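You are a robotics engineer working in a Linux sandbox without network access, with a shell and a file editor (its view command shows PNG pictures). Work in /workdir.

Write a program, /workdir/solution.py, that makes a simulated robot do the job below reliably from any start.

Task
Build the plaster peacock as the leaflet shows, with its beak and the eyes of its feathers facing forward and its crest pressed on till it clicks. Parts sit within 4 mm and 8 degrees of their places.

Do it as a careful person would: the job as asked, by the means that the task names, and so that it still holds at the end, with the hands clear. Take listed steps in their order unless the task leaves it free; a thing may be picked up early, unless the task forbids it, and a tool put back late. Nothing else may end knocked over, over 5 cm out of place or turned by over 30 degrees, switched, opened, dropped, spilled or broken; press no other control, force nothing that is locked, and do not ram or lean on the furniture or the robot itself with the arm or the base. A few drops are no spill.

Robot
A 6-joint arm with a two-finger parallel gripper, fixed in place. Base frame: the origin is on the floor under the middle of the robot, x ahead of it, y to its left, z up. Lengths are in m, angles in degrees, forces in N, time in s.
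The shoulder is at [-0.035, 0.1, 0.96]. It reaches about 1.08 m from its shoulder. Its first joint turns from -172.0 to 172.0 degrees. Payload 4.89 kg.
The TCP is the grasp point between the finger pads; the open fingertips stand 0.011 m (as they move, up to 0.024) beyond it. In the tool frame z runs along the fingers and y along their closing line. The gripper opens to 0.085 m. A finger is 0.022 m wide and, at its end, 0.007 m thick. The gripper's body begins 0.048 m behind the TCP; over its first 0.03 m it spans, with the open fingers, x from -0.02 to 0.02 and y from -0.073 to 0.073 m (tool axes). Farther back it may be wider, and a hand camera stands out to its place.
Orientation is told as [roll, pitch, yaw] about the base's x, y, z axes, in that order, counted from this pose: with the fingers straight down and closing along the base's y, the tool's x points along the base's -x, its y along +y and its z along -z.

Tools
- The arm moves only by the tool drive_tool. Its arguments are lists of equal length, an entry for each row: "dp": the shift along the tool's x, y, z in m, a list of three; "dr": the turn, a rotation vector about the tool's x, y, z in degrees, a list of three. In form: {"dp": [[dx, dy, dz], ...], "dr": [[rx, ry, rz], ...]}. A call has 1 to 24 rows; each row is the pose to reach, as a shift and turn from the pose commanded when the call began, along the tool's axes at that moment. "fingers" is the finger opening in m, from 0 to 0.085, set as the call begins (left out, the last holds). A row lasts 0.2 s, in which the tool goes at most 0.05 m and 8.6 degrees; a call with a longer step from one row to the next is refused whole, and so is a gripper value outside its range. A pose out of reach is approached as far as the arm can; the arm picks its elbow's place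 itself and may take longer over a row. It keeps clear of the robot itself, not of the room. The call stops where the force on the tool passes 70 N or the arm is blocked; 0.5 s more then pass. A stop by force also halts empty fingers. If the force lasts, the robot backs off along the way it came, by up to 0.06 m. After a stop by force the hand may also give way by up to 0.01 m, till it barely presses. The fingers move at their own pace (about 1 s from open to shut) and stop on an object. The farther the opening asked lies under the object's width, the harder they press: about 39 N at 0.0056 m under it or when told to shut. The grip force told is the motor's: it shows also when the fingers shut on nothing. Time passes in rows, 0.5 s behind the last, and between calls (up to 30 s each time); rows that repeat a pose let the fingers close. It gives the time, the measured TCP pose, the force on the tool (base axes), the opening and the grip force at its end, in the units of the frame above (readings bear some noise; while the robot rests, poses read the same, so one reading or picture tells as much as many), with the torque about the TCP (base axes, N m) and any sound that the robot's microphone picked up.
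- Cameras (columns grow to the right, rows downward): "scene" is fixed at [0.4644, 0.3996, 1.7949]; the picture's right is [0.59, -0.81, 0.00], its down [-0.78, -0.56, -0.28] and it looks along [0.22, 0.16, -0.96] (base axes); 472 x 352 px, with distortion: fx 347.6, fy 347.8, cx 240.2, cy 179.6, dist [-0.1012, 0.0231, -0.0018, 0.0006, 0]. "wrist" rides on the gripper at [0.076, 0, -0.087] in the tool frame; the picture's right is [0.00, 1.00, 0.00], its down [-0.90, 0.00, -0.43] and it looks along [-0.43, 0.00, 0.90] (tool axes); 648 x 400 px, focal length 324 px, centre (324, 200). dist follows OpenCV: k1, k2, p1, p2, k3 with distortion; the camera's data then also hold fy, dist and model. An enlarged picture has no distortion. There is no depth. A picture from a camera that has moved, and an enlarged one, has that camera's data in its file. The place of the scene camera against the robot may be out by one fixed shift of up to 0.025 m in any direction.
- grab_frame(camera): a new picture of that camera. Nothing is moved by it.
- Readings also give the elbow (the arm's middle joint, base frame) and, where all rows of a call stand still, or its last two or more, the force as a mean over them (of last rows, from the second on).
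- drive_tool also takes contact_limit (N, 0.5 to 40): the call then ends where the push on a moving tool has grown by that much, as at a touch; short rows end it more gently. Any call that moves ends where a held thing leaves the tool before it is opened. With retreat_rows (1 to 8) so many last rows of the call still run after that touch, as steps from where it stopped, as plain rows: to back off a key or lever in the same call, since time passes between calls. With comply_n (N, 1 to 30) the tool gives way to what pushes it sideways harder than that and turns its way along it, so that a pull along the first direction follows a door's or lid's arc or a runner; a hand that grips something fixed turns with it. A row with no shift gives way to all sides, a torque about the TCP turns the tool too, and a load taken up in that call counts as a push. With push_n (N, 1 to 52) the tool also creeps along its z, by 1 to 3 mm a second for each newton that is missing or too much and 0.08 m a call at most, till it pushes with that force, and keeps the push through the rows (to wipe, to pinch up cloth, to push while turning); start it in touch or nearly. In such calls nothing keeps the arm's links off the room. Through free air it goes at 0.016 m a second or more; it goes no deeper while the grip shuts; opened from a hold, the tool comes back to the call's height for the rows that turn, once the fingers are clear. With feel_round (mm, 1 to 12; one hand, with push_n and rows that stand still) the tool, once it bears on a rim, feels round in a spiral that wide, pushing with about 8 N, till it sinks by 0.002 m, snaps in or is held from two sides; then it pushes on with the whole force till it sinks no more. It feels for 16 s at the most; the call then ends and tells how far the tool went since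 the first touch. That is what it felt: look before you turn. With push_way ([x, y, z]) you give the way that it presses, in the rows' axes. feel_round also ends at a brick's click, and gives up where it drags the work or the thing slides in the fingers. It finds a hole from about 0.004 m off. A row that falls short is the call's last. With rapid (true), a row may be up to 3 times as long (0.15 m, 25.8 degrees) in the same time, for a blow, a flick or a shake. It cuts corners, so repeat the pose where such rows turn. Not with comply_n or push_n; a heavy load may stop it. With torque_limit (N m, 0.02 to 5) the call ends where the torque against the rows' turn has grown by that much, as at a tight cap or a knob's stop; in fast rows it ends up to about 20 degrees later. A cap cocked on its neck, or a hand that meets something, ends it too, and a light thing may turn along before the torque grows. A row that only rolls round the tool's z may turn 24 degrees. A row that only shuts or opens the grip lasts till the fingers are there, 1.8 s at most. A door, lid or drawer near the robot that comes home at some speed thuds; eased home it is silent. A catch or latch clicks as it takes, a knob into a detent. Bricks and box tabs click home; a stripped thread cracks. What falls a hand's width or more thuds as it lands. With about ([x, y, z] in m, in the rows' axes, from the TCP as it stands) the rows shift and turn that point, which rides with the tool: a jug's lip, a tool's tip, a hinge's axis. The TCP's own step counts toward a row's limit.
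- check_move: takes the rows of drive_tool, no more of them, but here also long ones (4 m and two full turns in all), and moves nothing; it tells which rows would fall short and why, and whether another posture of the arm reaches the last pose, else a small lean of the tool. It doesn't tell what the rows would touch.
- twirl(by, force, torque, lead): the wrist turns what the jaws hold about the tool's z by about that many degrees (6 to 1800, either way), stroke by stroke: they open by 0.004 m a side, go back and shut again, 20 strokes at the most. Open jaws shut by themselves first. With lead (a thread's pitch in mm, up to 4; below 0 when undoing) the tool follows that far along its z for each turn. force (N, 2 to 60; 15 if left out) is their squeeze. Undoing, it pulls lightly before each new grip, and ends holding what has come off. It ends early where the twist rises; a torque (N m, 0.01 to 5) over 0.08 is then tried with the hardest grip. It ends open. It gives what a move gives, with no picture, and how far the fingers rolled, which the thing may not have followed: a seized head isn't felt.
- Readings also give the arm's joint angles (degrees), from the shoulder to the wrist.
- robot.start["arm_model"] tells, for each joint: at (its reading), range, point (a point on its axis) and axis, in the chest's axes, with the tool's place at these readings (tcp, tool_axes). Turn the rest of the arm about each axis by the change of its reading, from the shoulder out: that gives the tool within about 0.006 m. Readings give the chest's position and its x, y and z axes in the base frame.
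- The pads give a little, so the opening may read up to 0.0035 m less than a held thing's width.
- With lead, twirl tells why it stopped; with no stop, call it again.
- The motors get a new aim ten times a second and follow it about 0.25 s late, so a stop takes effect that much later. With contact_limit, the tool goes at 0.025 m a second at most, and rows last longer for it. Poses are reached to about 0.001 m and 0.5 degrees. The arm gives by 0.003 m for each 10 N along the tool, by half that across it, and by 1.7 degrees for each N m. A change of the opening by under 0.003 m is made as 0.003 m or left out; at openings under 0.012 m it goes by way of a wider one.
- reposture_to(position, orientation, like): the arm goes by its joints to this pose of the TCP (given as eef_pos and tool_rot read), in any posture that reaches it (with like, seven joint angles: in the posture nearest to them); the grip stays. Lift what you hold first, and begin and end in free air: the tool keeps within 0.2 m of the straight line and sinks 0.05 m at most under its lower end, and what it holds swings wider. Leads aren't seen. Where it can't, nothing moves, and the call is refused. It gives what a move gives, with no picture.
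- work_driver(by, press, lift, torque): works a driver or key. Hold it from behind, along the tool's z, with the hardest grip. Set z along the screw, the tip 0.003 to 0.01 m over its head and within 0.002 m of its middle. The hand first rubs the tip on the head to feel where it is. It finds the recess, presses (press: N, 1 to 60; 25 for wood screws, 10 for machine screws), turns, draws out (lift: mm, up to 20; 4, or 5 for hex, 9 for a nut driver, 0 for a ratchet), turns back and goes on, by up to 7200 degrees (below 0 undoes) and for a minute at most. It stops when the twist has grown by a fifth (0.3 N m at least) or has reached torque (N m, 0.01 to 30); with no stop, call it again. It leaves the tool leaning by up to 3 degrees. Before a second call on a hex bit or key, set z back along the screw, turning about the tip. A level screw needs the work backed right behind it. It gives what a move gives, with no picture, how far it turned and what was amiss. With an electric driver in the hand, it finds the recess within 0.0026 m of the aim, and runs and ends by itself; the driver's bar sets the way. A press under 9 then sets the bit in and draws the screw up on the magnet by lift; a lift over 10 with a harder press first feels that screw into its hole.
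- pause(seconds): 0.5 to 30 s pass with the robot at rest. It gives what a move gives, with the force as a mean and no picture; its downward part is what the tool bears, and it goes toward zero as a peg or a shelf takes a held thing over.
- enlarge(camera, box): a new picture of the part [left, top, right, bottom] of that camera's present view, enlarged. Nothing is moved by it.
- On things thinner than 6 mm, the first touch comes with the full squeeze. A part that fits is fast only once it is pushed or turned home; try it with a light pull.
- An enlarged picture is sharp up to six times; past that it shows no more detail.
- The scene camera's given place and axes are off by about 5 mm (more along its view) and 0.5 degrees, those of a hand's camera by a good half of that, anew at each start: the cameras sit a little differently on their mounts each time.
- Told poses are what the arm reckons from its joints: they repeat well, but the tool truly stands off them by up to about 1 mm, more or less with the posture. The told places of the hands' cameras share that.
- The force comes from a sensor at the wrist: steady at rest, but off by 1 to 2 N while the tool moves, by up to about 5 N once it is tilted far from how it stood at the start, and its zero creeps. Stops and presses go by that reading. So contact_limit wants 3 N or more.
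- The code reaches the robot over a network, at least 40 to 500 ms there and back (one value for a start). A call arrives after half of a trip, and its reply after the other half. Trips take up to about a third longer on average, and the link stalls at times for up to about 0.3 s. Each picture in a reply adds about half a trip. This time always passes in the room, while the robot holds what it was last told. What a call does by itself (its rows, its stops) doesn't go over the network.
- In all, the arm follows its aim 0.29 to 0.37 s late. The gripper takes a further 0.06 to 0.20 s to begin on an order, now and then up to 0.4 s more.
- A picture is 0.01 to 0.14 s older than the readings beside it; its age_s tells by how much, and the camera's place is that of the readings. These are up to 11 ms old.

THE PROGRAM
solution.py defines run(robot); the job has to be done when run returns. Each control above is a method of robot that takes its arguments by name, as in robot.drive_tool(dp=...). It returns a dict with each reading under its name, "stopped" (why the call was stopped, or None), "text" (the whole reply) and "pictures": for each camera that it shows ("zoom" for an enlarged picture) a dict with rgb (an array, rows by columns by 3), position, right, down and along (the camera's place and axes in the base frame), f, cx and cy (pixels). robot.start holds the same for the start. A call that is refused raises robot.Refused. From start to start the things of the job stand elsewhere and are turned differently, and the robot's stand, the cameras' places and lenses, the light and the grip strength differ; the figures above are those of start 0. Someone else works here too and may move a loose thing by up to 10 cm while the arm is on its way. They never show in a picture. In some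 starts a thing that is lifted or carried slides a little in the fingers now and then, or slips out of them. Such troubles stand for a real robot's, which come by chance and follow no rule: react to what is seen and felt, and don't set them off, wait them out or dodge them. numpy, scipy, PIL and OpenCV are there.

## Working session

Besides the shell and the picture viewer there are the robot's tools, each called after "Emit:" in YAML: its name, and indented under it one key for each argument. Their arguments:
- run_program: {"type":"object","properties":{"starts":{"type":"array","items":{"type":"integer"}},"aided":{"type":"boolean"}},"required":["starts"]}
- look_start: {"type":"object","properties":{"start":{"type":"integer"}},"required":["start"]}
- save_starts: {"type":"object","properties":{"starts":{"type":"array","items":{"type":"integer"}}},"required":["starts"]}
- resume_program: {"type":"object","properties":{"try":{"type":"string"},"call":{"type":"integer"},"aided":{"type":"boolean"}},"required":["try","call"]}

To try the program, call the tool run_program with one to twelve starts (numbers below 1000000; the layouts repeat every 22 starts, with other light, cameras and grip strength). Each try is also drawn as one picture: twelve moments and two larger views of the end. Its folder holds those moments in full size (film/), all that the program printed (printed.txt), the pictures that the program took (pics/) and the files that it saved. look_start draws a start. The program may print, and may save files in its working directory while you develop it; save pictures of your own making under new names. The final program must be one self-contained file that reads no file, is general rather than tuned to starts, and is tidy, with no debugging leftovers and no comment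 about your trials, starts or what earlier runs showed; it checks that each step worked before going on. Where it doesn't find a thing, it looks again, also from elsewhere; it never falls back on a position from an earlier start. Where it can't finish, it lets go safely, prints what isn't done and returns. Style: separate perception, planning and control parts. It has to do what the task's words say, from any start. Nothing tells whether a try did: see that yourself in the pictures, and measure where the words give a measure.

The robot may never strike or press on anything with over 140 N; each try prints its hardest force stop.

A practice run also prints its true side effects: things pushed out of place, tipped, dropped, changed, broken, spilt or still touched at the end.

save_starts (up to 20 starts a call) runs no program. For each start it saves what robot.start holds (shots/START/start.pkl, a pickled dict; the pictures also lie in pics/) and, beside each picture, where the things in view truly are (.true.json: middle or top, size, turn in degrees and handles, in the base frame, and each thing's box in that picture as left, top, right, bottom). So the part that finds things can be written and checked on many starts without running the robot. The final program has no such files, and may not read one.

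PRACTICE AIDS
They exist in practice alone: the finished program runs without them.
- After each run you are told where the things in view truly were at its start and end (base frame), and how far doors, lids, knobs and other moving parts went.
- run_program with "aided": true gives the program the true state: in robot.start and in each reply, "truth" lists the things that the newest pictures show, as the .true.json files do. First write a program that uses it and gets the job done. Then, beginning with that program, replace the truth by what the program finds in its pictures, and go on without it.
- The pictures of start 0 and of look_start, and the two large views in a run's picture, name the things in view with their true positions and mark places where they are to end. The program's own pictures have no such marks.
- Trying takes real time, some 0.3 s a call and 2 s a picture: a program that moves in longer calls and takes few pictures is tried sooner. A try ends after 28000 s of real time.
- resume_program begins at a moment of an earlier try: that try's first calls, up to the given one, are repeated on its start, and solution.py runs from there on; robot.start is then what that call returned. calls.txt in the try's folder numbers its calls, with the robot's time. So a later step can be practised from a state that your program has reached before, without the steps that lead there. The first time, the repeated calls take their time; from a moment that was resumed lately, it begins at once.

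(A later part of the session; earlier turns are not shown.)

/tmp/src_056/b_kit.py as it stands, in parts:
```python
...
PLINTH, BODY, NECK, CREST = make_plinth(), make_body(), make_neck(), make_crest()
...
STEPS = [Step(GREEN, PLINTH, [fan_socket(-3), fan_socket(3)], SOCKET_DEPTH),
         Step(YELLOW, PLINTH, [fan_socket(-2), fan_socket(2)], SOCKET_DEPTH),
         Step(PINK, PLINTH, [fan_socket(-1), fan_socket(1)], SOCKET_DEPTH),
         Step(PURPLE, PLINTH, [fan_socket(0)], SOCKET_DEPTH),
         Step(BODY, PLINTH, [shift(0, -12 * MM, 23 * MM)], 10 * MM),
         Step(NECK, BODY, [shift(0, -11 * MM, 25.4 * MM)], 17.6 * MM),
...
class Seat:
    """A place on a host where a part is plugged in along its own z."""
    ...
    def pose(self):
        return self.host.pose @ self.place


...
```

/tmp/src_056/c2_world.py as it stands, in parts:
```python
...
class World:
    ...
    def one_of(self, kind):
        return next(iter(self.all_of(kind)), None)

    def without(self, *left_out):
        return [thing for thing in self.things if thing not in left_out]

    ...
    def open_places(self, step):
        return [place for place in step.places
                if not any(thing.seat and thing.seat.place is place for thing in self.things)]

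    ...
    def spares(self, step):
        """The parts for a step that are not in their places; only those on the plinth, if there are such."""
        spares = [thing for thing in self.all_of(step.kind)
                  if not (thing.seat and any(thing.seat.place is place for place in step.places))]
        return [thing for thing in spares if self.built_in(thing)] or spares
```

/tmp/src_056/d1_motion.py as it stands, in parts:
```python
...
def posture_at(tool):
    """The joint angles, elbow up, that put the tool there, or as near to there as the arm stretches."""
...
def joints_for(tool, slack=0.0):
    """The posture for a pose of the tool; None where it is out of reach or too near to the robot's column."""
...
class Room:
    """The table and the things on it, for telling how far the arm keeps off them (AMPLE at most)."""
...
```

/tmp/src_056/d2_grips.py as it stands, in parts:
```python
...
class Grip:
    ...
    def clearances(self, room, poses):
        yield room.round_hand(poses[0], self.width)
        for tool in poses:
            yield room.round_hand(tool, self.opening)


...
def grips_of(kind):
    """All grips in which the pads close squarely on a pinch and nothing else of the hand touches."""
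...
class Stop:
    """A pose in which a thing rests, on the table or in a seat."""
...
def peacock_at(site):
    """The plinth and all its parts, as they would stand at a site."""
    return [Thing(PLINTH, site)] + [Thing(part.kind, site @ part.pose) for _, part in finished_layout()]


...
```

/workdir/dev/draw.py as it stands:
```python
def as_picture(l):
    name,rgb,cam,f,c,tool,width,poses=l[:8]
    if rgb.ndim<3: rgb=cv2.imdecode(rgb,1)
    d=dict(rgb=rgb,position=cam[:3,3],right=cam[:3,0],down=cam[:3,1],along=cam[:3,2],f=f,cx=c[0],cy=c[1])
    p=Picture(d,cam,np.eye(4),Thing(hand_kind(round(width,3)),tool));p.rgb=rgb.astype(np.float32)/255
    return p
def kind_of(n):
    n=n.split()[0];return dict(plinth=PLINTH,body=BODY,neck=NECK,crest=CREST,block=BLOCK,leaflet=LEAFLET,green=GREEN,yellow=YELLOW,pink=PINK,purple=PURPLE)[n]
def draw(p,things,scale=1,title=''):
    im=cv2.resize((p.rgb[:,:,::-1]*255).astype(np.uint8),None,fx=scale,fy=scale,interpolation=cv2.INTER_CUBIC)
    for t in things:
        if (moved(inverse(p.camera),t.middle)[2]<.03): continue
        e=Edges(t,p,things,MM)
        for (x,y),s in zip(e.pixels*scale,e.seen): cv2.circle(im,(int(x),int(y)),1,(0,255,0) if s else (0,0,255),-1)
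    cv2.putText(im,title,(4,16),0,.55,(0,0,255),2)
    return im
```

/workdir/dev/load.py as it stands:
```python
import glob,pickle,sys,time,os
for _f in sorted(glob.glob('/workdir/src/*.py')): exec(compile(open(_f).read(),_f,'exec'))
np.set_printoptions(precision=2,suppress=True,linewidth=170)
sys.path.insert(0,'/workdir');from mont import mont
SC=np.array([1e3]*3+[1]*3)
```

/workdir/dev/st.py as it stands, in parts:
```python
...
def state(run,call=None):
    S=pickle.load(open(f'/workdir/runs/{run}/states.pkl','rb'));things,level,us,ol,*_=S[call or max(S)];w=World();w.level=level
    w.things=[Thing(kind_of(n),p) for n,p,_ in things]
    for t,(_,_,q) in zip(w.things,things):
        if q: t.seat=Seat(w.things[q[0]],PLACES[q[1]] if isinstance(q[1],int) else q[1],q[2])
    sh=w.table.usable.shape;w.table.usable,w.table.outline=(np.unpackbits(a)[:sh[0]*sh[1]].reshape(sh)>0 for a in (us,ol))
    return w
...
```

```bash
cd /workdir && cat src/d1_motion.py
```

```text
# ============================================================================
# Planning: the arm's joints, clearances and paths
# ============================================================================

SHOULDER = np.array([0.06, 0.0, 0.96])
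UPPER_ARM, FOREARM, SIDE_STEP, WRIST, TOOL = 0.425, 0.392, 0.134, 0.1, 0.242
FLANGE = rigid([[-1, 0, 0], [0, 0, 1], [0, 1, 0]])
JOINT_RANGES = np.array([(-165, -90, 16, -60, 25, -171), (165, 107, 150, 265, 155, 171)])
AMPLE = 20 * MM


def posture_at(tool):
    """The joint angles, elbow up, that put the tool there, or as near to there as the arm stretches."""
    wrist = tool[:3, 3] - TOOL * tool[:3, 2] - SHOULDER
    pan = math.degrees(math.atan2(wrist[1], wrist[0]) - math.asin(SIDE_STEP / max(math.hypot(*wrist[:2]), SIDE_STEP)))
    back = turn("z", -pan)[:3, :3]
    axes, wrist = back @ tool[:3, :3], back @ wrist
    pitch, swing = math.atan2(-axes[0, 2], -axes[2, 2]), math.acos(min(max(axes[1, 2], -1), 1))
    out, up = wrist[0] - WRIST * math.cos(pitch), wrist[2] + WRIST * math.sin(pitch)
    cosine = min(max((out ** 2 + up ** 2 - UPPER_ARM ** 2 - FOREARM ** 2) / (2 * UPPER_ARM * FOREARM), -1), 1)
    elbow = math.acos(cosine)
    lift = math.atan2(out, up) - math.atan2(FOREARM * math.sin(elbow), UPPER_ARM + FOREARM * cosine)
    side = np.array([math.cos(pitch), 0, -math.sin(pitch)]) @ axes
    return np.array([pan, *np.degrees([lift, elbow, lift + elbow - pitch, swing, math.atan2(side[1], -side[0])])])


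def joints_for(tool, slack=0.0):
    """The posture for a pose of the tool; None where it is out of reach or too near to the robot's column."""
    if math.dist(tool[:2, 3] - TOOL * tool[:2, 2], SHOULDER[:2]) < 1.5 * SIDE_STEP:
        return None
    joints = posture_at(tool)
    in_range = ((joints > JOINT_RANGES[0] - slack) & (joints < JOINT_RANGES[1] + slack)).all()
    return joints if in_range and joints[2] > 0 else None


def arm_line(joints):
    """Points along the middle of the arm, from the shoulder to the wrist."""
    lift, fore, pitch = np.radians([joints[1], joints[1] + joints[2], joints[1] + joints[2] - joints[3]])
    links = [(0, 0, 0), (UPPER_ARM * np.sin(lift), 0, UPPER_ARM * np.cos(lift)),
             (FOREARM * np.sin(fore), 0, FOREARM * np.cos(fore)), (0, SIDE_STEP, 0),
             (WRIST * np.cos(pitch), 0, -WRIST * np.sin(pitch))]
    return SHOULDER + moved(turn("z", joints[0]), np.cumsum(links, axis=0))


def tool_at(joints):
    return (rigid(position=arm_line(joints)[-1]) @ turn("z", joints[0]) @ turn("y", joints[1] + joints[2] - joints[3])
            @ turn("x", -joints[4]) @ turn("y", joints[5]) @ FLANGE @ shift(z=TOOL))


def box_distances(points, boxes):
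    """From each point to the nearest of the boxes."""
    outside = np.maximum(np.maximum(boxes[0] - points[:, None], points[:, None] - boxes[1]), 0)
    return np.sqrt(np.einsum("ijk,ijk->ij", outside, outside).min(1))


class Room:
    """The table and the things on it, for telling how far the arm keeps off them (AMPLE at most)."""

    CELL = 24 * MM

    def __init__(self, things, level):
        self.level = level
        self.points = np.vstack([[(0, 0, -1)]] + [moved(thing.pose, thing.kind.skin) for thing in things])
        grid = np.floor(self.points / self.CELL)
        _, first, self.cell_of = np.unique(grid @ (1e6, 1e3, 1), return_index=True, return_inverse=True)
        self.cells = (grid[first] + 0.5) * self.CELL

    def tree(self):
        return cKDTree(self.points)

    def over_table(self, tool, opening):
        """The pads may come nearer to the table than the rest of the hand."""
        low, high = hand_boxes(round(opening, 3))
        lowest = np.minimum(low * tool[2, :3], high * tool[2, :3]).sum(1) + tool[2, 3] - self.level
        return min(AMPLE, lowest[2:].min(), 2 * lowest[:2].min() + 2 * MM)

    def round_hand(self, tool, opening):
        boxes, back = hand_boxes(round(opening, 3)), inverse(tool)
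        cells = moved(back, self.cells)
        close = np.linalg.norm(cells - (0.01, 0, -0.08), axis=1) < 0.19
        close[close] = box_distances(cells[close], boxes) < AMPLE + self.CELL * 0.87
        near = moved(back, self.points[close[self.cell_of]])
        return box_distances(near, boxes).min(initial=self.over_table(tool, opening))

    def round_arm(self, tool, joints):
        line = np.r_[arm_line(joints)[1:], moved(tool, [(0, 0, -0.2)])]
        links, offsets = np.diff(line, axis=0), self.cells[:, None] - line[:-1]
        shares = np.clip((offsets * links).sum(2) / (links * links).sum(1), 0, 1)
        nearest = np.linalg.norm(offsets - shares[..., None] * links, axis=2).min()
        return min(nearest - self.CELL / 2, line[:, 2].min() - self.level) - 0.068

    def round_thing(self, kind, pose):
        """Leaves the table out."""
        return min(AMPLE, self.tree.query(moved(pose, kind.skin), distance_upper_bound=AMPLE)[0].min())

    def hides(self, point, eye, margin):
        """Whether something stands in the line of sight to a point on a thing."""
        line = point + np.outer(np.arange(0.025, 0.15, 2 * MM), unit(eye - point))
        return self.tree.query(line, distance_upper_bound=AMPLE)[0].min() < margin

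    def round_robot(self, joints, opening, load=None):
        """`load` is the kind of a held thing and its pose in the tool frame."""
        tool = tool_at(joints)
        free = min(self.round_hand(tool, opening), self.round_arm(tool, joints))
        if load and free > 0:
            kind, pose = load[0], tool @ load[1]
            free = min(free, self.round_thing(kind, pose), moved(pose, kind.points)[:, 2].min() - self.level)
        return free


def joint_rows(start, end, stride):
    """Joint angles on the straight way between two postures; the tool moves `stride` at most from each to the next."""
    tools = [tool_at(joints) for joints in np.linspace(start, end, 7)]
    longest = max(max(far, angle * 0.0054) for far, angle in map(gap, tools, tools[1:]))
    return np.linspace(start, end, int(6.3 * longest / stride) + 2)[1:]


def raised(tool, height):
    """The posture with the tool that much higher, drawn in toward the shoulder as far as need be."""
    inward = unit((SHOULDER - tool[:3, 3]) * (1, 1, 0))
    postures = (joints_for(rigid(position=UP * height + inward * draw) @ tool, 5) for draw in np.arange(0, 0.3, 0.02))
    return next((joints for joints in postures if joints is not None), None)


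class Path:
    """The way between two poses of the tool.

    It keeps well off all things, as far as that can be had. An empty hand crosses high. A load, given as its kind
    and its pose in the tool frame, stays low and over the table, where it would survive a fall.
    """

    LOW = 0.1

    def __init__(self, room, start, goal, opening, load=None):
        self.room, self.tools, self.opening, self.load = room, (start, goal), opening, load
        self.ends = [posture_at(start), joints_for(goal, 3)]
        if self.ends[1] is None:
            raise NoWay("a pose is out of reach")
        self.tight = [(tool[:3, 3], room.round_robot(joints, opening, load))
                      for tool, joints in zip(self.tools, self.ends)]
        for margin in (AMPLE, 12 * MM, 6 * MM):
            self.margin, self.floor = margin, 0.15 if margin == AMPLE and not load else 0.0
            self.postures = self.over_the_top()
            if self.postures:
                return
        raise NoWay("no free path")

    def clear(self, *postures):
        for joints in (row for a, b in zip(postures, postures[1:]) for row in joint_rows(a, b, 14 * MM)):
            at = tool_at(joints)[:3, 3]
            if at[2] < self.room.level + self.floor and min(math.dist(at[:2], end[:2]) for end, _ in self.tight) > 0.07:
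                return False
            need = min(self.margin, *(0.7 * free + self.margin * 5 * math.dist(at, end) for end, free in self.tight))
            if self.room.round_robot(joints, self.opening, self.load) < need - MM:
                return False
        return True

    def escapes(self, tool, end):
        """The ways back and up from an end, with their lengths."""
        for back, height in itertools.product((0, 0.04, 0.09), (0, 0.04, 0.08, 0.13, 0.2, 0.3)):
            way = [raised(tool @ shift(z=-back), up) for up in sorted({0, height})]
            if (not back or self.margin < AMPLE) and all(step is not None for step in way) and self.clear(end, *way):
                yield 1.2 * back + height, way

    def over_the_top(self):
        """The postures of a way that rises as far as need be, both ends included; or None."""
        first, last = self.ends
        if self.clear(first, last):
            return [first, last]
        ways = [sorted(self.escapes(tool, end), key=lambda way: way[0]) for tool, end in zip(self.tools, self.ends)]
        for (_, out), (_, home) in sorted(itertools.product(*ways), key=lambda pair: pair[0][0] + pair[1][0]):
            if self.clear(out[-1], home[-1]):
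                return [first, *out, *home[::-1], last]
        for (_, out), (_, home) in itertools.product(ways[0][-2:], ways[1][-2:]):
            above = [np.r_[way[-1][0], -5, 90, 85, 90, way[-1][5]] for way in (out, home)]
            if self.clear(out[-1], *above, home[-1]):
                return [first, *out, *above, *home[::-1], last]
        return None

    def low_postures(self, table):
        """Postures all over the table that hold the load low, with the wrist about as at either end."""
        kind, held = self.load
        spots = table.places()[::20, ::20][table.inside[::20, ::20] > 0.07]
        for tool in self.tools:
            pose = tool @ held
            middle = moved(pose, kind.centre)
            lift = self.room.level + self.LOW - moved(pose, kind.points)[:, 2].min()
            for x, y in [middle[:2], *spots]:
                swing = heading((x, y) - SHOULDER[:2]) - heading(middle - SHOULDER)
                joints = joints_for(standing(x, y, middle[2] + lift, swing) @ rigid(position=-middle) @ tool)
                if joints is not None and self.room.round_robot(joints, self.opening, self.load) >= self.margin:
                    yield joints

    def hazard(self, joints, table):
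        """How bad a fall of the load would be."""
        kind, pose = self.load[0], tool_at(joints) @ self.load[1]
        excess = max(moved(pose, kind.points)[:, 2].min() - self.room.level - self.LOW, 0)
        return 1 + (excess / 0.06) ** 2 + 8 * (table.look_up(table.inside, moved(pose, kind.centre)) < 0.04)

    def keep_low(self, table):
        """Goes round things instead of over them, where that is safer for the load."""
        count, hazards = len(self.postures), [self.hazard(joints, table) for joints in self.postures]
        if max(hazards[1:-1], default=0) < 3:
            return
        nodes = np.array(self.postures + list(self.low_postures(table)))
        hazards = np.array(hazards + [1] * (len(nodes) - count))
        lengths = np.linalg.norm((nodes[:, None] - nodes) * (0.013, 0.01, 0.007, 0.004, 0.004, 0.002), axis=2)
        costs = lengths * (1 + lengths) * (hazards[:, None] + hazards) / 2 + 0.15
        cleared = set(zip(range(count), range(1, count)))
        for _ in range(300):
            way = traced_back(dijkstra(costs, indices=0, return_predecessors=True)[1], count - 1)
            for link in [link for link in zip(way, way[1:]) if link not in cleared]:
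                if not self.clear(*nodes[list(link)]):
                    costs[link] = np.inf
                    break
                cleared.add(link)
            else:
                self.postures = list(nodes[way])
                return


def traced_back(parents, node):
    """The nodes from the root of a tree to one of them."""
    way = [node]
    while parents[way[0]] >= 0:
        way.insert(0, parents[way[0]])
    return way


def view_pose(target, distance, bearing, tilt, roll=0.0):
    """The tool pose whose camera looks at the target along a bearing, `tilt` degrees from straight down."""
    camera = standing(*target, bearing) @ turn("y", 180 - tilt) @ turn("z", 90 + roll) @ shift(z=-distance)
    return camera @ inverse(CAMERA)


def around_shoulder(reach, azimuth, height):
    return moved(standing(*SHOULDER[:2], height, azimuth), (reach, 0, 0))


def overviews(azimuth, level):
    """Three high views that cover the table within reach, round a direction from the shoulder."""
    for side in (-1, 0, 1):
        target = around_shoulder(0.9, azimuth + 17 * side, level)
        sight = target - around_shoulder(0.42, azimuth + 30 * side, level + 0.53)
        yield view_pose(target, np.linalg.norm(sight), heading(sight), lean(-unit(sight)))


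def close_views(azimuth, level):
    """Steeper views, from other sides, into what the overviews leave hidden."""
    for reach, side, swing in ((0.85, 0, 0), (0.85, 22, -45), (0.85, -22, 45), (0.85, -22, -25), (0.85, 22, 25),
                               (0.62, 35, 0), (0.62, 0, 0), (0.62, -35, 0), (0.8, 0, 70), (0.8, 0, -70)):
        yield view_pose(around_shoulder(reach, azimuth + side, level), 0.42, azimuth + side + swing, 24)


def calibration_views(target):
    """Views of a point from several sides and distances, two of them rolled."""
    azimuth = heading(target - SHOULDER)
    for distance, swing, tilt, roll in ((0.25, 0, 30, 0), (0.3, -60, 35, 0), (0.4, 0, 35, -80), (0.3, 60, 35, 0),
                                        (0.3, 0, 30, 80), (0.35, -35, 52, 0), (0.35, 35, 52, 0), (0.3, 0, 55, 0)):
        yield view_pose(target, distance, azimuth + swing, tilt, roll)


def side_views(target, offset):
    """Steep views of a point from all round."""
    for swing, tilt in ((-75, 25), (75, 25), (0, 25), (180, 12), (-45, 40), (45, 40), (0, 50)):
        poses = [view_pose(target, 0.33, heading(target - SHOULDER) + swing + offset, tilt, roll) for roll in (0, 180)]
        yield next((pose for pose in poses if joints_for(pose) is not None), poses[0])


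def face_views(thing, target):
    """Slanting views of a thing's front, then of its back, then steeper ones from its sides."""
    backward = heading(thing.pose[:, 1])
    for swing, tilt, rolls in ((25, 50, [0]), (-25, 50, [0]), (0, 35, [0, 180]), (55, 40, [0, 180]),
                               (-55, 40, [0, 180]), (155, 45, [0]), (-155, 45, [0]), (90, 30, [0]), (-90, 30, [0]),
                               (180, 15, [0])):
        poses = [view_pose(target, 0.3, backward + swing, tilt, roll) for roll in rolls]
        yield next((pose for pose in poses if joints_for(pose) is not None), poses[0])
```

View /workdir/m0.png

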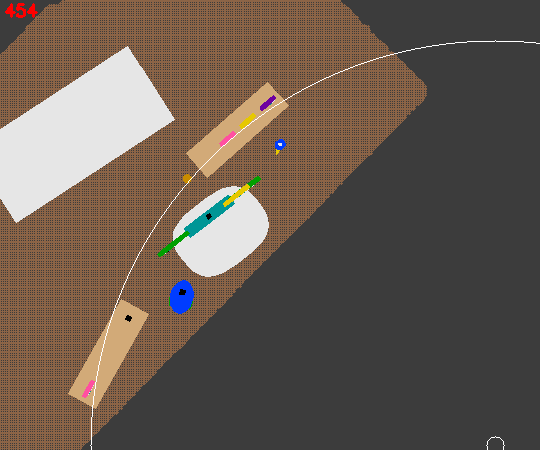

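```bash
cd /workdir && cat src/b_kit.py && grep -v "^ " runs/058_start454/debug.txt | cut -c1-200 | head -80
```

```text
# ============================================================================
# The kit and the hand: shapes in millimetres, the front toward -y and z up
# ============================================================================

# Where the pads can close on a thing: the middle, the closing line, the spots (tool x
# and z) where the middle may lie on the pads, and how much worse it is than the best way.
Pinch = namedtuple("Pinch", "middle line spots cost")


class Kind:
    """The shape of a thing, the paint that it is known by, and the ways to pinch it.

    `foot` is its height over the table when it stands, `sides` point down when it lies, `pegged` says
    that it ends in a peg, and `turned` that it is the same all round.
    """

    def __init__(self, name, paint, pieces, pinches=(), sides=(), spacing=3 * MM, foot=0.0, pegged=False, turned=False):
        self.name, self.paint, self.pieces, self.pinches = name, paint, pieces, pinches
        self.spacing, self.foot, self.pegged, self.turned = spacing, foot, pegged, turned
        self.points = np.vstack([piece.points for piece in pieces])
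        self.corners = box_corners(self.points.min(0), self.points.max(0))
        self.centre = self.corners.mean(0)
        self.radius = np.linalg.norm(self.points - self.centre, axis=1).max()
        self.rests = [shift(z=foot)] + [self.laid(onto(unit(np.array(side)), -UP) @ shift(*-self.centre), 0.0)
                                        for side in sides]

    def skin(self):
        surfaces = [piece.surface(self.spacing) for piece in self.pieces]
        return thinned(np.vstack([self.points] + surfaces), self.spacing)

    def painted_centre(self):
        return np.vstack([piece.surface(self.spacing) for piece in self.pieces if piece.paint == self.paint]).mean(0)

    def painted_area(self):
        """The area that its paint covers in a picture, as a mean over all sides."""
        return ConvexHull(np.vstack([piece.points for piece in self.pieces if piece.paint == self.paint])).area / 4

    def laid(self, pose, level):
        """The pose raised or lowered till the thing touches a table."""
        return shift(z=level - moved(pose, self.points)[:, 2].min()) @ pose

    def spun(self, pose):
        """The poses that look the same as this one."""
        return [pose @ turn("z", angle) for angle in range(0, 360, 15)] if self.turned else [pose]


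class Thing:
    """Something on the table or in the hand; `seat` tells where it is plugged in, if it is."""

    def __init__(self, kind, pose):
        self.kind, self.pose, self.seat = kind, pose, None

    @property
    def middle(self):
        return moved(self.pose, self.kind.centre)

    def home(self):
        """The pose at the bottom of its seat."""
        return min(self.kind.spun(self.seat.pose), key=lambda pose: gap(pose, self.pose)[1])

    def window(self, margin=10 * MM):
        """The corners of a box round it."""
        return moved(self.pose, box_corners(self.kind.corners[0] - margin, self.kind.corners[-1] + margin))

    def __str__(self):
        return f"{self.kind.paint} feather" if self.kind.name == "feather" else self.kind.name


FAN = shift(0, 42 * MM, 34 * MM)
FAN_RADIUS, SOCKET_STEP = 62, 20
SOCKET_DEPTH, BLOCK_DEPTH = 24 * MM, 20 * MM
BLOCK_SOCKETS = [shift(x * MM, 0, 10 * MM) for x in (-90, -30, 30, 90)]


def make_plinth():
    def arc(radius, low, high, count):
        angles = np.radians(np.linspace(low, high, count))
        return np.c_[radius * np.cos(angles), 34 + radius * np.sin(angles)]

    foot = np.r_[arc(FAN_RADIUS, 0, 22.5, 7), [(FAN_RADIUS, 23)]]
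    pieces = [Piece("teal", np.r_[slab(arc(FAN_RADIUS, 22.5, 157.5, 37), 32, 52),
                                  slab(arc(FAN_RADIUS - 1, 22.5, 157.5, 37), 31, 53)]),
              Piece("teal", slab(np.r_[foot, foot * (-1, 1)], 31, 53), traced=False),
              Piece("white", np.vstack([ring(rx, ry, z, count=48, power=3) for rx, ry, z in
                                        ((105, 78, 0), (105.2, 78.2, 13), (100.2, 73, 23))]), slack=1.7 * MM),
              Piece("white", box_corners((-5, -23, 23), (5, -1, 33)), traced=False)]
    mouth = slab([(-4.3, FAN_RADIUS - 0.11), (0, FAN_RADIUS + 0.05), (4.3, FAN_RADIUS - 0.11)], -4.3, 4.3)
    for k in range(-3, 4):
        pieces.append(Piece("dark", moved(shift(0, 42, 34) @ turn("y", k * SOCKET_STEP), mouth)))
    for x, z in arc(54, 10, 170, 17):
        pieces.append(Piece("stud", slab(ring(2.75, 2.75, 0, z, 12) + (x, 0, 0), 30.6, 30.7)))
    pinches = [Pinch((0, 42, 80), (0, 1, 0), [(0, 0)], 0), Pinch((0, -12, 29), (1, 0, 0), [(0, 21), (6, 21.5)], 1),
               Pinch((0, -12, 31), (1, 0, 0), [(3, 21.5), (-3, 21.5)], 2)]
    return Kind("plinth", "teal", pieces, pinches, spacing=5 * MM)


def make_feather(paint):
    half = [(4.5, 30), (17.5, 74), (19.1, 82), (20.4, 90), (20.15, 98), (17.7, 108), (11.7, 116), (3.6, 120)]
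    rim = [(side * x, z) for x, z in half for side in (-1, 1)]
    face = [(side * (x - 0.8), z - 0.8 * (z > 100)) for x, z in half for side in (-1, 1)]
    pieces = [Piece(paint, np.r_[slab(rim, -3.2, 3.2), slab(face, -4, 4)]),
              Piece(paint, box_corners((-4, -4, 0), (4, 4, 30)))]
    for shade, rx, rz, z, y in (("white", 14.5, 18, 94.7, -4.4), ("teal", 11.4, 14.4, 93.6, -4.5),
                                ("dark", 6.3, 7.7, 92.6, -4.65)):
        pieces.append(Piece(shade, slab(ring(rx, rz, 0, z), y - 0.02, y)))
    pinches = [Pinch((0, 0, 94), (0, 1, 0), [(0, 0), (0, 12)], 0),
               Pinch((0, 0, 93), (1, 0, 0), [(0, 20), (9.3, 20.3), (-9.3, 20.3)], 2)]
    pinches += [Pinch((0, 0, 17), line, [(0, 22)], 4) for line in ((1, 0, 0), (0, 1, 0))]
    sides = [(0, 1, 0), (0, -1, -0.008), (1, 0, -0.184), (-1, 0, -0.184)]
    return Kind("feather", paint, pieces, pinches, sides, foot=10 * MM, pegged=True)


def make_body():
    pieces = [Piece("blue", ovoid((24.7, 36.7, 27.35), (0, 0, 20.2), 0, 43)),
              Piece("dark", box_corners((-5.37, -16.37, 43), (5.37, -5.63, 43.03))),
              Piece("dark", box_corners((-5.4, -11.4, -0.03), (5.4, 11.4, 0)))]
    for side, (x, y, z, ry, rz) in itertools.product((-1, 1), (
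            (19.5, -0.4, 32.4, 19.3, 5.75), (21.8, 3.4, 26.3, 18.4, 5.5), (22.1, 7.8, 19.9, 16.4, 5))):
        pieces.append(Piece("green", ovoid((3.4, ry, rz), (side * x, y, z), 0, 43, 16), traced=False))
    pinches = [Pinch((0, 0, 22), (turn("z", yaw) @ turn("y", roll))[:3, 0], [(0, 10)], np.hypot(yaw, roll) / 15)
               for yaw in (0, -15, 15) for roll in (0, -15, 15)]
    pinches.append(Pinch((0, 0, 21), (0, 1, 0), [(0, 6)], 3))
    return Kind("body", "blue", pieces, pinches, [(0, 0.001, 1), (1, 0, 0.44), (-1, 0, 0.44)])


def make_neck():
    rings = [ring(r, r, z, y, 16) for z, r, y in ((17.6, 9.25, 0), (26, 10.6, -0.2), (36, 9.55, -3.1),
                                                  (46, 8.05, -3), (56, 7.1, -0.45), (68, 6.75, 2.3))]
    pieces = [Piece("blue", np.r_[lower, upper]) for lower, upper in zip(rings, rings[1:])]
    pieces += [Piece("blue", ovoid((8.85, 11.35, 9.5), (0, -0.95, 74.2), 0, 81.2, 24)),
               Piece("white", box_corners((-4.9, -4.9, 0), (4.9, 4.9, 17.6))),
               Piece("white", np.vstack([ring(r, r, z, count=12) for r, z in ((3, 81.2), (3, 87.5), (2, 88.5))])),
               Piece("yellow", np.r_[slab(ring(3.75, 3.75, 0, 73.3, 12), -11, -11),
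                                     slab(ring(0.5, 0.5, 0, 70.8, 6), -22.5, -22.5)])]
    pinches = [Pinch((0, -1, 74), (1, 0, 0), [(0, 4), (0, 14)], 0)]
    pinches += [Pinch((0, -2.5, z), turn("z", roll)[:3, 0], [(0, 15.5), (5, 17.5), (-5, 17.5)], 1)
                for z in (31, 40) for roll in (0, 34, 79, 101, 146)]
    sides = [(side * x, y, z) for x, y, z in ((0.98, -0.195, 0.027), (0.556, 0.831, 0.008)) for side in (1, -1)]
    return Kind("neck", "blue", pieces, pinches, sides, pegged=True)


def make_crest():
    pieces = [Piece("gold", np.r_[ring(6.9, 6.9, 0), ring(6.9, 6.9, 7.7)]),
              Piece("gold", np.r_[ring(6.9, 6.9, 7.7), ring(8.95, 8.95, 16), ring(7.1, 7.1, 19)], slack=0.4 * MM),
              Piece("dark", np.r_[ring(3.2, 3.2, -0.03, count=12), ring(3.2, 3.2, 0, count=12)])]
    pinches = [Pinch((0, 0, 14), (1, 0, 0), [(0, 13), (0, 17), (7, 20), (-7, 20)], 0),
               Pinch((0, 0, 16), (1, 0, 0), [(3.5, 20.5), (-3.5, 20.5)], 1.5),
               Pinch((0, 0, 3), (1, 0, 0), [(0, 20)], 3)]
    return Kind("crest", "gold", pieces, pinches, [(0, 1, -0.127), (0, 0.001, 1)], turned=True)


def make_block():
    pieces = [Piece("wood", box_corners((-120, -35, 29.9), (120, 35, 30)), slack=MM),
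              Piece("side", box_corners((-120, -35, 0), (120, 35, 29.9)), traced=False)]
    for x in (socket[0, 3] / MM for socket in BLOCK_SOCKETS):
        pieces.append(Piece("dark", box_corners((x - 5, -5, 30), (x + 5, 5, 30.03))))
    return Kind("block", "wood", pieces, spacing=6 * MM)


def make_leaflet():
    board = [(x, y + thickness, z) for x in (-210, 210) for y, z in ((0, 0), (135, 265)) for thickness in (0, 3)]
    stand = box_corners((-210, 3, 0), (210, 193, 3))
    pieces = [Piece("white", board, slack=2 * MM), Piece("white", stand, traced=False)]
    return Kind("leaflet", "white", pieces, spacing=10 * MM)


PLINTH, BODY, NECK, CREST = make_plinth(), make_body(), make_neck(), make_crest()
BLOCK, LEAFLET = make_block(), make_leaflet()
GREEN, YELLOW, PINK, PURPLE = (make_feather(paint) for paint in ("green", "yellow", "pink", "purple"))


def fan_socket(number):
    return FAN @ turn("y", number * SOCKET_STEP) @ shift(z=FAN_RADIUS * MM - SOCKET_DEPTH)


# A step of the leaflet: what goes on what, where, and how far it slides in.
Step = namedtuple("Step", "kind host places depth")
STEPS = [Step(GREEN, PLINTH, [fan_socket(-3), fan_socket(3)], SOCKET_DEPTH),
         Step(YELLOW, PLINTH, [fan_socket(-2), fan_socket(2)], SOCKET_DEPTH),
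         Step(PINK, PLINTH, [fan_socket(-1), fan_socket(1)], SOCKET_DEPTH),
         Step(PURPLE, PLINTH, [fan_socket(0)], SOCKET_DEPTH),
         Step(BODY, PLINTH, [shift(0, -12 * MM, 23 * MM)], 10 * MM),
         Step(NECK, BODY, [shift(0, -11 * MM, 25.4 * MM)], 17.6 * MM),
         Step(CREST, NECK, [shift(z=81.2 * MM)], 7.3 * MM)]
PARTS = {step.kind: len(step.places) for step in STEPS}


class Seat:
    """A place on a host where a part is plugged in along its own z."""

    def __init__(self, host, place, depth):
        self.host, self.place, self.depth = host, place, depth

    @property
    def pose(self):
        return self.host.pose @ self.place


def block_seats(things):
    return [Seat(block, socket @ turn("z", yaw), BLOCK_DEPTH) for block in things if block.kind is BLOCK
            for socket in BLOCK_SOCKETS for yaw in (0, 90, 180, 270)]


WIDEST = 85 * MM
CAMERA = rigid((turn("y", -25.52) @ turn("z", 90))[:3, :3], (76 * MM, 0, -87 * MM))


def fingertip(opening):
    """How far the fingertips stand beyond the TCP."""
    return 24 * MM - 0.93 * (57 * MM - math.sqrt((57 * MM) ** 2 - (opening / 2 - 5 * MM) ** 2))


@functools.lru_cache(maxsize=None)
def hand_boxes(opening):
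    """The low and high corners of boxes round the hand in the tool frame, the two pads first."""
    half, tip = opening / 2 / MM, fingertip(opening) / MM
    fingers = [((-11, half, tip - 38), (11, half + 8, tip)),
               ((-14, half + 4, tip - 46), (14, half + 16, tip - 22)),
               ((-20, half + 2, tip - 72), (20, min(half + 35, 75), tip - 42))]
    boxes = [box for (x0, y0, z0), (x1, y1, z1) in fingers
             for box in (((x0, y0, z0), (x1, y1, z1)), ((x0, -y1, z0), (x1, -y0, z1)))]
    boxes += [((-20, -73, -82), (20, 73, -47)), ((-38, -46, -142), (38, 46, -64)), ((-65, -25, -136), (-37, 25, -84)),
              ((57, -23, -111), (106, 23, -64)), ((30, -23, -126), (70, 23, -90)), ((-47, -47, -200), (47, 47, -142))]
    return np.array(boxes).transpose(1, 0, 2) * MM


@functools.lru_cache(maxsize=None)
def hand_kind(opening):
    """The parts of the hand that its camera can see."""
    low, high = hand_boxes(opening)[:, :8] / MM
    return Kind("hand", "hand", [Piece("hand", box_corners(a, b)) for a, b in zip(low, high)])
```

```bash
cd /workdir && export OMP_NUM_THREADS=1 && cat > dev/t47.py <<'E'
exec(open('/workdir/dev/st.py').read())
w=state('058_start454')
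step=STEPS[1];seats=[Seat(w.one_of(PLINTH),p,step.depth) for p in w.open_places(step)];kf=peacock_at(w.one_of(PLINTH).pose)
t=w.spares(step)[0];here=Stop(t.pose,t.seat)
for g in grips_of(t.kind):
    if g.cost>2.6: continue
    poses=g.poses(t.pose,here.way_out)
    js=[joints_for(p) for p in poses]
    down=-t.pose[2,:3]@g.tool[:3,2]
    if down<.4: continue
    if any(j is None for j in js):
        print('%.2f down %.2f'%(g.cost,down),'reach',[np.round(posture_at(p))[[2,4,5]].tolist() for p,j in zip(poses,js) if j is None][:1]);continue
    out=[]
    for o in w.without(t):
        r=Room([o],w.level-.1)
        c=min(g.clearances(r,poses));a=min(map(r.round_arm,poses[:3],js))
        if min(c,a)<.008: out.append((str(o),o.seat and str(o.seat.host),round(c*1e3,1),round(a*1e3,1)))
    print('%.2f down %.2f'%(g.cost,down),out)
E
python dev/t47.py; tail -n 60 runs/058_start454/debug.txt | cut -c1-220
```

```text
0.00 down 1.00 reach [[9.0, 90.0, 77.0]]
0.00 down 1.00 reach [[9.0, 90.0, -103.0]]
0.03 down 0.98 reach [[14.0, 100.0, 80.0]]
0.03 down 0.99 reach [[14.0, 80.0, 74.0]]
0.03 down 0.99 reach [[14.0, 80.0, -106.0]]
0.03 down 0.98 reach [[14.0, 100.0, -100.0]]
0.10 down 1.00 reach [[0.0, 90.0, 77.0]]
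0.10 down 1.00 reach [[0.0, 90.0, -103.0]]
0.12 down 0.94 reach [[14.0, 110.0, 83.0]]
0.12 down 0.94 reach [[4.0, 71.0, 71.0]]
0.12 down 0.94 reach [[4.0, 71.0, -109.0]]
0.12 down 0.94 reach [[14.0, 110.0, -97.0]]
0.13 down 0.98 reach [[10.0, 100.0, 80.0]]
0.13 down 0.99 reach [[11.0, 80.0, 74.0]]
0.13 down 0.99 reach [[11.0, 80.0, -106.0]]
0.13 down 0.98 reach [[10.0, 100.0, -100.0]]
0.22 down 0.94 reach [[14.0, 110.0, 82.0]]
0.22 down 0.94 reach [[0.0, 71.0, 71.0]]
0.22 down 0.94 reach [[0.0, 71.0, -109.0]]
0.22 down 0.94 reach [[14.0, 110.0, -98.0]]
0.27 down 0.87 reach [[15.0, 120.0, 86.0]]
0.27 down 0.87 reach [[0.0, 62.0, 67.0]]
0.27 down 0.87 reach [[0.0, 62.0, -113.0]]
0.27 down 0.87 reach [[15.0, 120.0, -94.0]]
0.37 down 0.87 reach [[16.0, 120.0, 85.0]]
0.37 down 0.87 reach [[0.0, 62.0, 67.0]]
0.37 down 0.87 reach [[0.0, 62.0, -113.0]]
0.37 down 0.87 reach [[16.0, 120.0, -95.0]]
0.47 down 0.76 reach [[15.0, 130.0, 89.0]]
0.47 down 0.77 reach [[0.0, 54.0, 62.0]]
0.47 down 0.77 reach [[0.0, 54.0, -118.0]]
0.47 down 0.76 reach [[15.0, 130.0, -91.0]]
0.57 down 0.76 reach [[12.0, 130.0, 90.0]]
0.57 down 0.77 reach [[0.0, 54.0, 62.0]]
0.57 down 0.77 reach [[0.0, 54.0, -118.0]]
0.57 down 0.76 reach [[12.0, 130.0, -90.0]]
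0.74 down 0.64 reach [[12.0, 140.0, 93.0]]
0.74 down 0.64 reach [[0.0, 46.0, 56.0]]
0.74 down 0.64 reach [[0.0, 46.0, -124.0]]
0.74 down 0.64 reach [[12.0, 140.0, -87.0]]
0.84 down 0.64 reach [[8.0, 140.0, 94.0]]
0.84 down 0.64 reach [[0.0, 46.0, 55.0]]
0.84 down 0.64 reach [[0.0, 46.0, -125.0]]
0.84 down 0.64 reach [[8.0, 140.0, -86.0]]
1.07 down 0.50 reach [[6.0, 150.0, 97.0]]
1.07 down 0.50 reach [[0.0, 38.0, 47.0]]
1.07 down 0.50 reach [[0.0, 38.0, -133.0]]
1.07 down 0.50 reach [[6.0, 150.0, -83.0]]
1.17 down 0.50 reach [[16.0, 150.0, 92.0]]
1.17 down 0.50 reach [[0.0, 39.0, 46.0]]
1.17 down 0.50 reach [[0.0, 39.0, -134.0]]
1.17 down 0.50 reach [[16.0, 150.0, -88.0]]
2.00 down 1.00 reach [[15.0, 90.0, 167.0]]
2.00 down 1.00 reach [[15.0, 90.0, -13.0]]
2.03 down 0.98 reach [[0.0, 92.0, 168.0]]
2.03 down 0.98 [('pink feather', 'block', np.float64(0.3), np.float64(114.8)), ('purple feather', 'block', np.float64(0.3), np.float64(111.4))]
2.03 down 0.98 [('pink feather', 'block', np.float64(0.3), np.float64(114.8)), ('purple feather', 'block', np.float64(0.3), np.float64(111.4))]
2.03 down 0.98 reach [[0.0, 92.0, -12.0]]
2.10 down 1.00 reach [[15.0, 90.0, 167.0]]
2.10 down 1.00 reach [[0.0, 90.0, -13.0]]
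2.12 down 0.94 reach [[0.0, 94.0, 169.0]]
2.12 down 0.94 [('pink feather', 'block', np.float64(0.3), np.float64(115.3)), ('purple feather', 'block', np.float64(0.3), np.float64(112.1))]
2.12 down 0.94 [('pink feather', 'block', np.float64(0.3), np.float64(115.3)), ('purple feather', 'block', np.float64(0.3), np.float64(112.1))]
2.12 down 0.94 reach [[0.0, 94.0, -11.0]]
2.13 down 0.98 reach [[0.0, 92.0, 168.0]]
2.13 down 0.98 [('pink feather', 'block', np.float64(0.3), np.float64(115.9)), ('purple feather', 'block', np.float64(0.3), np.float64(111.9))]
2.13 down 0.98 [('pink feather', 'block', np.float64(0.3), np.float64(114.7)), ('purple feather', 'block', np.float64(0.3), np.float64(111.9))]
2.13 down 0.98 reach [[0.0, 92.0, -12.0]]
2.20 down 1.00 reach [[0.0, 90.0, 167.0]]
2.20 down 1.00 reach [[15.0, 90.0, -13.0]]
2.22 down 0.94 reach [[0.0, 94.0, 169.0]]
2.22 down 0.94 [('pink feather', 'block', np.float64(0.3), np.float64(115.8)), ('purple feather', 'block', np.float64(0.3), np.float64(112.9))]
2.22 down 0.94 [('pink feather', 'block', np.float64(0.3), np.float64(115.8)), ('purple feather', 'block', np.float64(0.3), np.float64(112.3))]
2.22 down 0.94 reach [[0.0, 94.0, -11.0]]
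2.23 down 0.98 reach [[0.0, 92.0, 168.0]]
2.23 down 0.98 [('pink feather', 'block', np.float64(0.3), np.float64(114.7)), ('purple feather', 'block', np.float64(0.3), np.float64(111.9))]
2.23 down 0.98 [('pink feather', 'block', np.float64(0.3), np.float64(115.9)), ('purple feather', 'block', np.float64(0.3), np.float64(111.9))]
2.23 down 0.98 reach [[0.0, 92.0, -12.0]]
2.27 down 0.87 reach [[0.0, 96.0, 170.0]]
2.27 down 0.87 [('pink feather', 'block', np.float64(0.3), np.float64(116.0)), ('purple feather', 'block', np.float64(0.2), np.float64(113.8))]
2.27 down 0.87 [('pink feather', 'block', np.float64(0.3), np.float64(116.0)), ('purple feather', 'block', np.float64(0.2), np.float64(113.8))]
2.27 down 0.87 reach [[0.0, 96.0, -10.0]]
2.32 down 0.94 reach [[0.0, 94.0, 169.0]]
2.32 down 0.94 [('pink feather', 'block', np.float64(0.3), np.float64(115.8)), ('purple feather', 'block', np.float64(0.3), np.float64(112.3))]
2.32 down 0.94 [('pink feather', 'block', np.float64(0.3), np.float64(115.8)), ('purple feather', 'block', np.float64(0.3), np.float64(112.9))]
2.32 down 0.94 reach [[0.0, 94.0, -11.0]]
2.37 down 0.87 reach [[0.0, 96.0, 170.0]]
2.37 down 0.87 [('pink feather', 'block', np.float64(0.3), np.float64(116.8)), ('purple feather', 'block', np.float64(0.3), np.float64(114.9))]
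2.37 down 0.87 [('pink feather', 'block', np.float64(0.3), np.float64(116.2)), ('purple feather', 'block', np.float64(0.3), np.float64(113.8))]
2.37 down 0.87 reach [[0.0, 96.0, -10.0]]
2.47 down 0.87 reach [[0.0, 96.0, 170.0]]
2.47 down 0.87 [('pink feather', 'block', np.float64(0.3), np.float64(116.2)), ('purple feather', 'block', np.float64(0.3), np.float64(113.8))]
2.47 down 0.87 [('pink feather', 'block', np.float64(0.3), np.float64(116.8)), ('purple feather', 'block', np.float64(0.3), np.float64(114.9))]
2.47 down 0.87 reach [[0.0, 96.0, -10.0]]
2.47 down 0.77 reach [[0.0, 97.0, 172.0]]
2.47 down 0.77 [('pink feather', 'block', np.float64(0.3), np.float64(117.8)), ('purple feather', 'block', np.float64(0.2), np.float64(116.6))]
2.47 down 0.77 [('pink feather', 'block', np.float64(0.3), np.float64(117.8)), ('purple feather', 'block', np.float64(0.2), np.float64(116.6))]
2.47 down 0.77 reach [[0.0, 97.0, -8.0]]
2.57 down 0.77 reach [[0.0, 97.0, 172.0]]
2.57 down 0.77 [('pink feather', 'block', np.float64(0.3), np.float64(118.9)), ('purple feather', 'block', np.float64(0.3), np.float64(117.9))]
2.57 down 0.77 [('pink feather', 'block', np.float64(0.3), np.float64(117.7)), ('purple feather', 'block', np.float64(0.3), np.float64(116.3))]
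2.57 down 0.77 reach [[0.0, 97.0, -8.0]]
 396 c171     #[60, 61] on_table plinth 0.96/322 [-0.3 -0.7 -0.1 -0.1 -0.2  0.1]  TRUE [-0.5 -0.  -0. ] tilt 0/0.2
 396 c171     #[60, 61] fit_seated yellow feather 0.99/400 [-0.9 -0.5  0.7 -0.8  3.2 -0.6]  TRUE [ 0.3 -0.7  0.1] tilt 43/43.0
 396 c171     #[60, 61] fit_seated green feather 1.00/412 [ 0.   0.1  1.   0.6 -2.8  0.7]  TRUE [ 0.6  0.9 -0.4] tilt 63/62.9
 396 c171     #[60, 61] fit_seated green feather 0.99/368 [-0.7 -0.1  0.8 -0.4  3.2 -0.6]  TRUE [ 0.2 -0.6 -0. ] tilt 63/63.1
 429 c187     #[62, 69, 71] on_table block 0.87/321 [-1.  -3.  -0.1 -0.   0.   0.1] 
 429 c187     #[62, 69, 71] on_table block 0.88/174 [-0.6  0.3  0.3  0.  -0.2 -0.4] 
 430 c187   missing [] blocks 2 corr [ 2.2  0.2 -4.   0.2  0.2 -0.2]
 430 c187 TROUBLE there is no way to bring the yellow feather to its place as it lies
 430 c187 STOCK
 437 c191     #[74, 75] on_table plinth 0.94/371 [ 0.2  0.3 -0.  -0.1 -0.1  0.1]  TRUE [-0.7 -0.3 -0.1] tilt 0/0.2
 445 c195     #[76, 77] on_table plinth 0.95/323 [ 0.  -0.4  0.1 -0.1 -0.2 -0.1]  TRUE [-0.7  0.1 -0.3] tilt 0/0.2
 445 c195     #[76, 77] fit_seated yellow feather 0.98/400 [-0.8 -0.3  0.7 -0.6  3.  -0.4]  TRUE [ 0.4 -0.6 -0.2] tilt 43/42.8
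 445 c195     #[76, 77] fit_seated green feather 0.99/412 [ 0.4 -0.3  1.   0.6 -2.8  0.8]  TRUE [-0.   1.3 -0.3] tilt 63/63.0
 446 c195     #[76, 77] fit_seated green feather 0.99/370 [-0.6  0.   0.7 -0.3  3.1 -0.6]  TRUE [ 0.4 -0.5 -0.3] tilt 63/62.9
 474 c210     SHORT sweep 18 [-1.3 -2.3  0.9  0.3 -0.   0.1] [ 47.8  37.2  55.7  91.5  90.6 -10.1]
 477 c212     #[78, 85, 87] on_table block 0.78/322 [ 0.9  0.5 -0.2 -0.   0.  -0.2] 
 477 c212     #[78, 85, 87] on_table block 0.81/182 [ 0.8  0.5  0.5  0.  -0.2 -0.2] 
 477 c212   missing [] blocks 2 corr [ 2.2  0.2 -4.   0.2  0.2 -0.2]
 478 c212 TROUBLE there is no way to bring the yellow feather to its place as it lies
 478 c212 STOCK
 485 c216     #[91, 92] on_table plinth 0.95/371 [ 0.3  0.5  0.  -0.1 -0.1  0.2]  TRUE [-1.  -0.4 -0.2] tilt 0/0.1
 493 c220     #[93, 94] on_table plinth 0.94/323 [-0.3 -0.2  0.3 -0.  -0.2 -0.1]  TRUE [-0.6 -0.1 -0.5] tilt 0/0.2
 493 c220     #[93, 94] fit_seated yellow feather 0.99/401 [-1.1 -0.8  0.8 -0.7  3.1 -0.8]  TRUE [ 0.8 -0.3 -0.4] tilt 43/42.9
 493 c220     #[93, 94] fit_seated green feather 1.00/412 [ 0.   0.1  0.9  0.5 -2.7  0.9]  TRUE [ 0.   0.9 -0.4] tilt 63/62.9
 493 c220     #[93, 94] fit_seated green feather 0.99/368 [-1.  -0.4  0.7 -0.3  3.2 -0.9]  TRUE [ 1.  -0.3 -0.3] tilt 63/63.0
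 526 c237     #[95, 102, 104] on_table block 0.88/323 [-0.8 -0.6 -0.2 -0.   0.   0.2] 
 526 c237     #[95, 102, 104] on_table block 0.97/176 [-0.4 -0.9  0.4  0.  -0.2  0.2] 
 526 c237   missing [] blocks 2 corr [ 2.2  0.2 -4.   0.2  0.2 -0.2]
 527 c237 TROUBLE there is no way to bring the yellow feather to its place as it lies
 527 c237 STOCK
 535 c241     #[108, 109] on_table plinth 0.95/370 [ 0.1  0.3 -0.2 -0.1 -0.1 -0.1]  TRUE [-0.8 -0.5  0.1] tilt 0/0.2
 542 c245     #[110, 111] on_table plinth 0.95/319 [ 0.1 -0.5  0.  -0.1 -0.2  0.1]  TRUE [-0.8  0.  -0.1] tilt 0/0.3
 542 c245     #[110, 111] fit_seated yellow feather 0.99/400 [-0.9 -0.7  0.8 -0.7  3.2 -0.7]  TRUE [ 0.4 -0.5 -0.2] tilt 43/42.9
 542 c245     #[110, 111] fit_seated green feather 1.00/412 [ 0.   0.1  1.   0.4 -2.8  0.8]  TRUE [ 0.5  1.  -0.2] tilt 63/63.0
 543 c245     #[110, 111] fit_seated green feather 0.99/368 [-0.9 -0.3  0.8 -0.3  3.2 -0.8]  TRUE [ 0.5 -0.4 -0.3] tilt 63/63.0
 574 c262     #[112, 119, 121] on_table block 0.91/323 [-0.   0.6 -0.1 -0.  -0.  -0. ] 
 575 c262     #[112, 119, 121] on_table block 0.96/179 [-0.   0.5  0.4  0.  -0.2  0.1] 
 575 c262   missing [] blocks 2 corr [ 2.2  0.2 -4.   0.2  0.2 -0.2]
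 576 c262 TROUBLE there is no way to bring the yellow feather to its place as it lies
 576 c262 STOCK
 583 c266     #[125, 126] on_table plinth 0.95/370 [ 0.1  0.3 -0.  -0.1 -0.1  0.1]  TRUE [-1.  -0.3 -0.1] tilt 0/0.1
 591 c270     #[127, 128] on_table plinth 0.96/318 [-0.1  0.2 -0.2 -0.2 -0.2 -0.1]  TRUE [-0.8 -0.5  0. ] tilt 0/0.3
 591 c270     #[127, 128] fit_seated yellow feather 0.98/400 [-0.8 -0.4  0.9 -0.7  3.2 -0.6]  TRUE [-0.  -1.1 -0.2] tilt 43/43.0
 591 c270     #[127, 128] fit_seated green feather 1.00/412 [-0.1  0.1  1.1  0.4 -2.8  0.8]  TRUE [ 0.8  0.3 -0.2] tilt 63/63.0
 591 c270     #[127, 128] fit_seated green feather 0.99/371 [-0.7 -0.2  0.9 -0.3  3.3 -0.7]  TRUE [ 0.  -1.  -0.4] tilt 63/63.1
 621 c286     #[129, 136, 138] on_table block 0.90/322 [ 0.7  0.1 -0.1 -0.  -0.   0. ] 
 621 c286     #[129, 136, 138] on_table block 0.93/179 [ 0.7  0.2  0.5  0.  -0.2  0.2] 
 621 c286   missing [] blocks 2 corr [ 2.2  0.2 -4.   0.2  0.2 -0.2]
 622 c286 TROUBLE there is no way to bring the yellow feather to its place as it lies
 622 c286 STOCK
 629 c290     #[141, 142] on_table plinth 0.93/372 [ 0.  -0.4 -0.1 -0.1 -0.1 -0. ]  TRUE [-0.9 -0.1 -0. ] tilt 0/0.2
 636 c294     #[143, 144] on_table plinth 0.96/318 [-0.1  0.2 -0.2 -0.2 -0.3  0. ]  TRUE [-0.7 -0.4  0. ] tilt 0/0.3
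 636 c294     #[143, 144] fit_seated yellow feather 0.99/401 [-0.8 -0.5  0.8 -0.7  3.2 -0.6]  TRUE [ 0.1 -0.9 -0.1] tilt 43/42.9
 637 c294     #[143, 144] fit_seated green feather 1.00/412 [-0.1  0.3  1.1  0.5 -2.8  0.8]  TRUE [ 0.9  0.3 -0.2] tilt 63/63.0
 637 c294     #[143, 144] fit_seated green feather 0.99/370 [-0.7 -0.1  0.8 -0.4  3.3 -0.6]  TRUE [ 0.1 -0.9 -0.3] tilt 63/63.0
 670 c311     #[145, 152, 154] on_table block 0.93/319 [-0.6 -0.  -0.1 -0.  -0.  -0.1] 
 670 c311     #[145, 152, 154] on_table block 0.97/176 [-0.8 -0.5  0.3  0.  -0.1 -0. ] 
 670 c311   missing [] blocks 2 corr [ 2.2  0.2 -4.   0.2  0.2 -0.2]
 671 c311 TROUBLE there is no way to bring the yellow feather to its place as it lies
 675 c312 END
```

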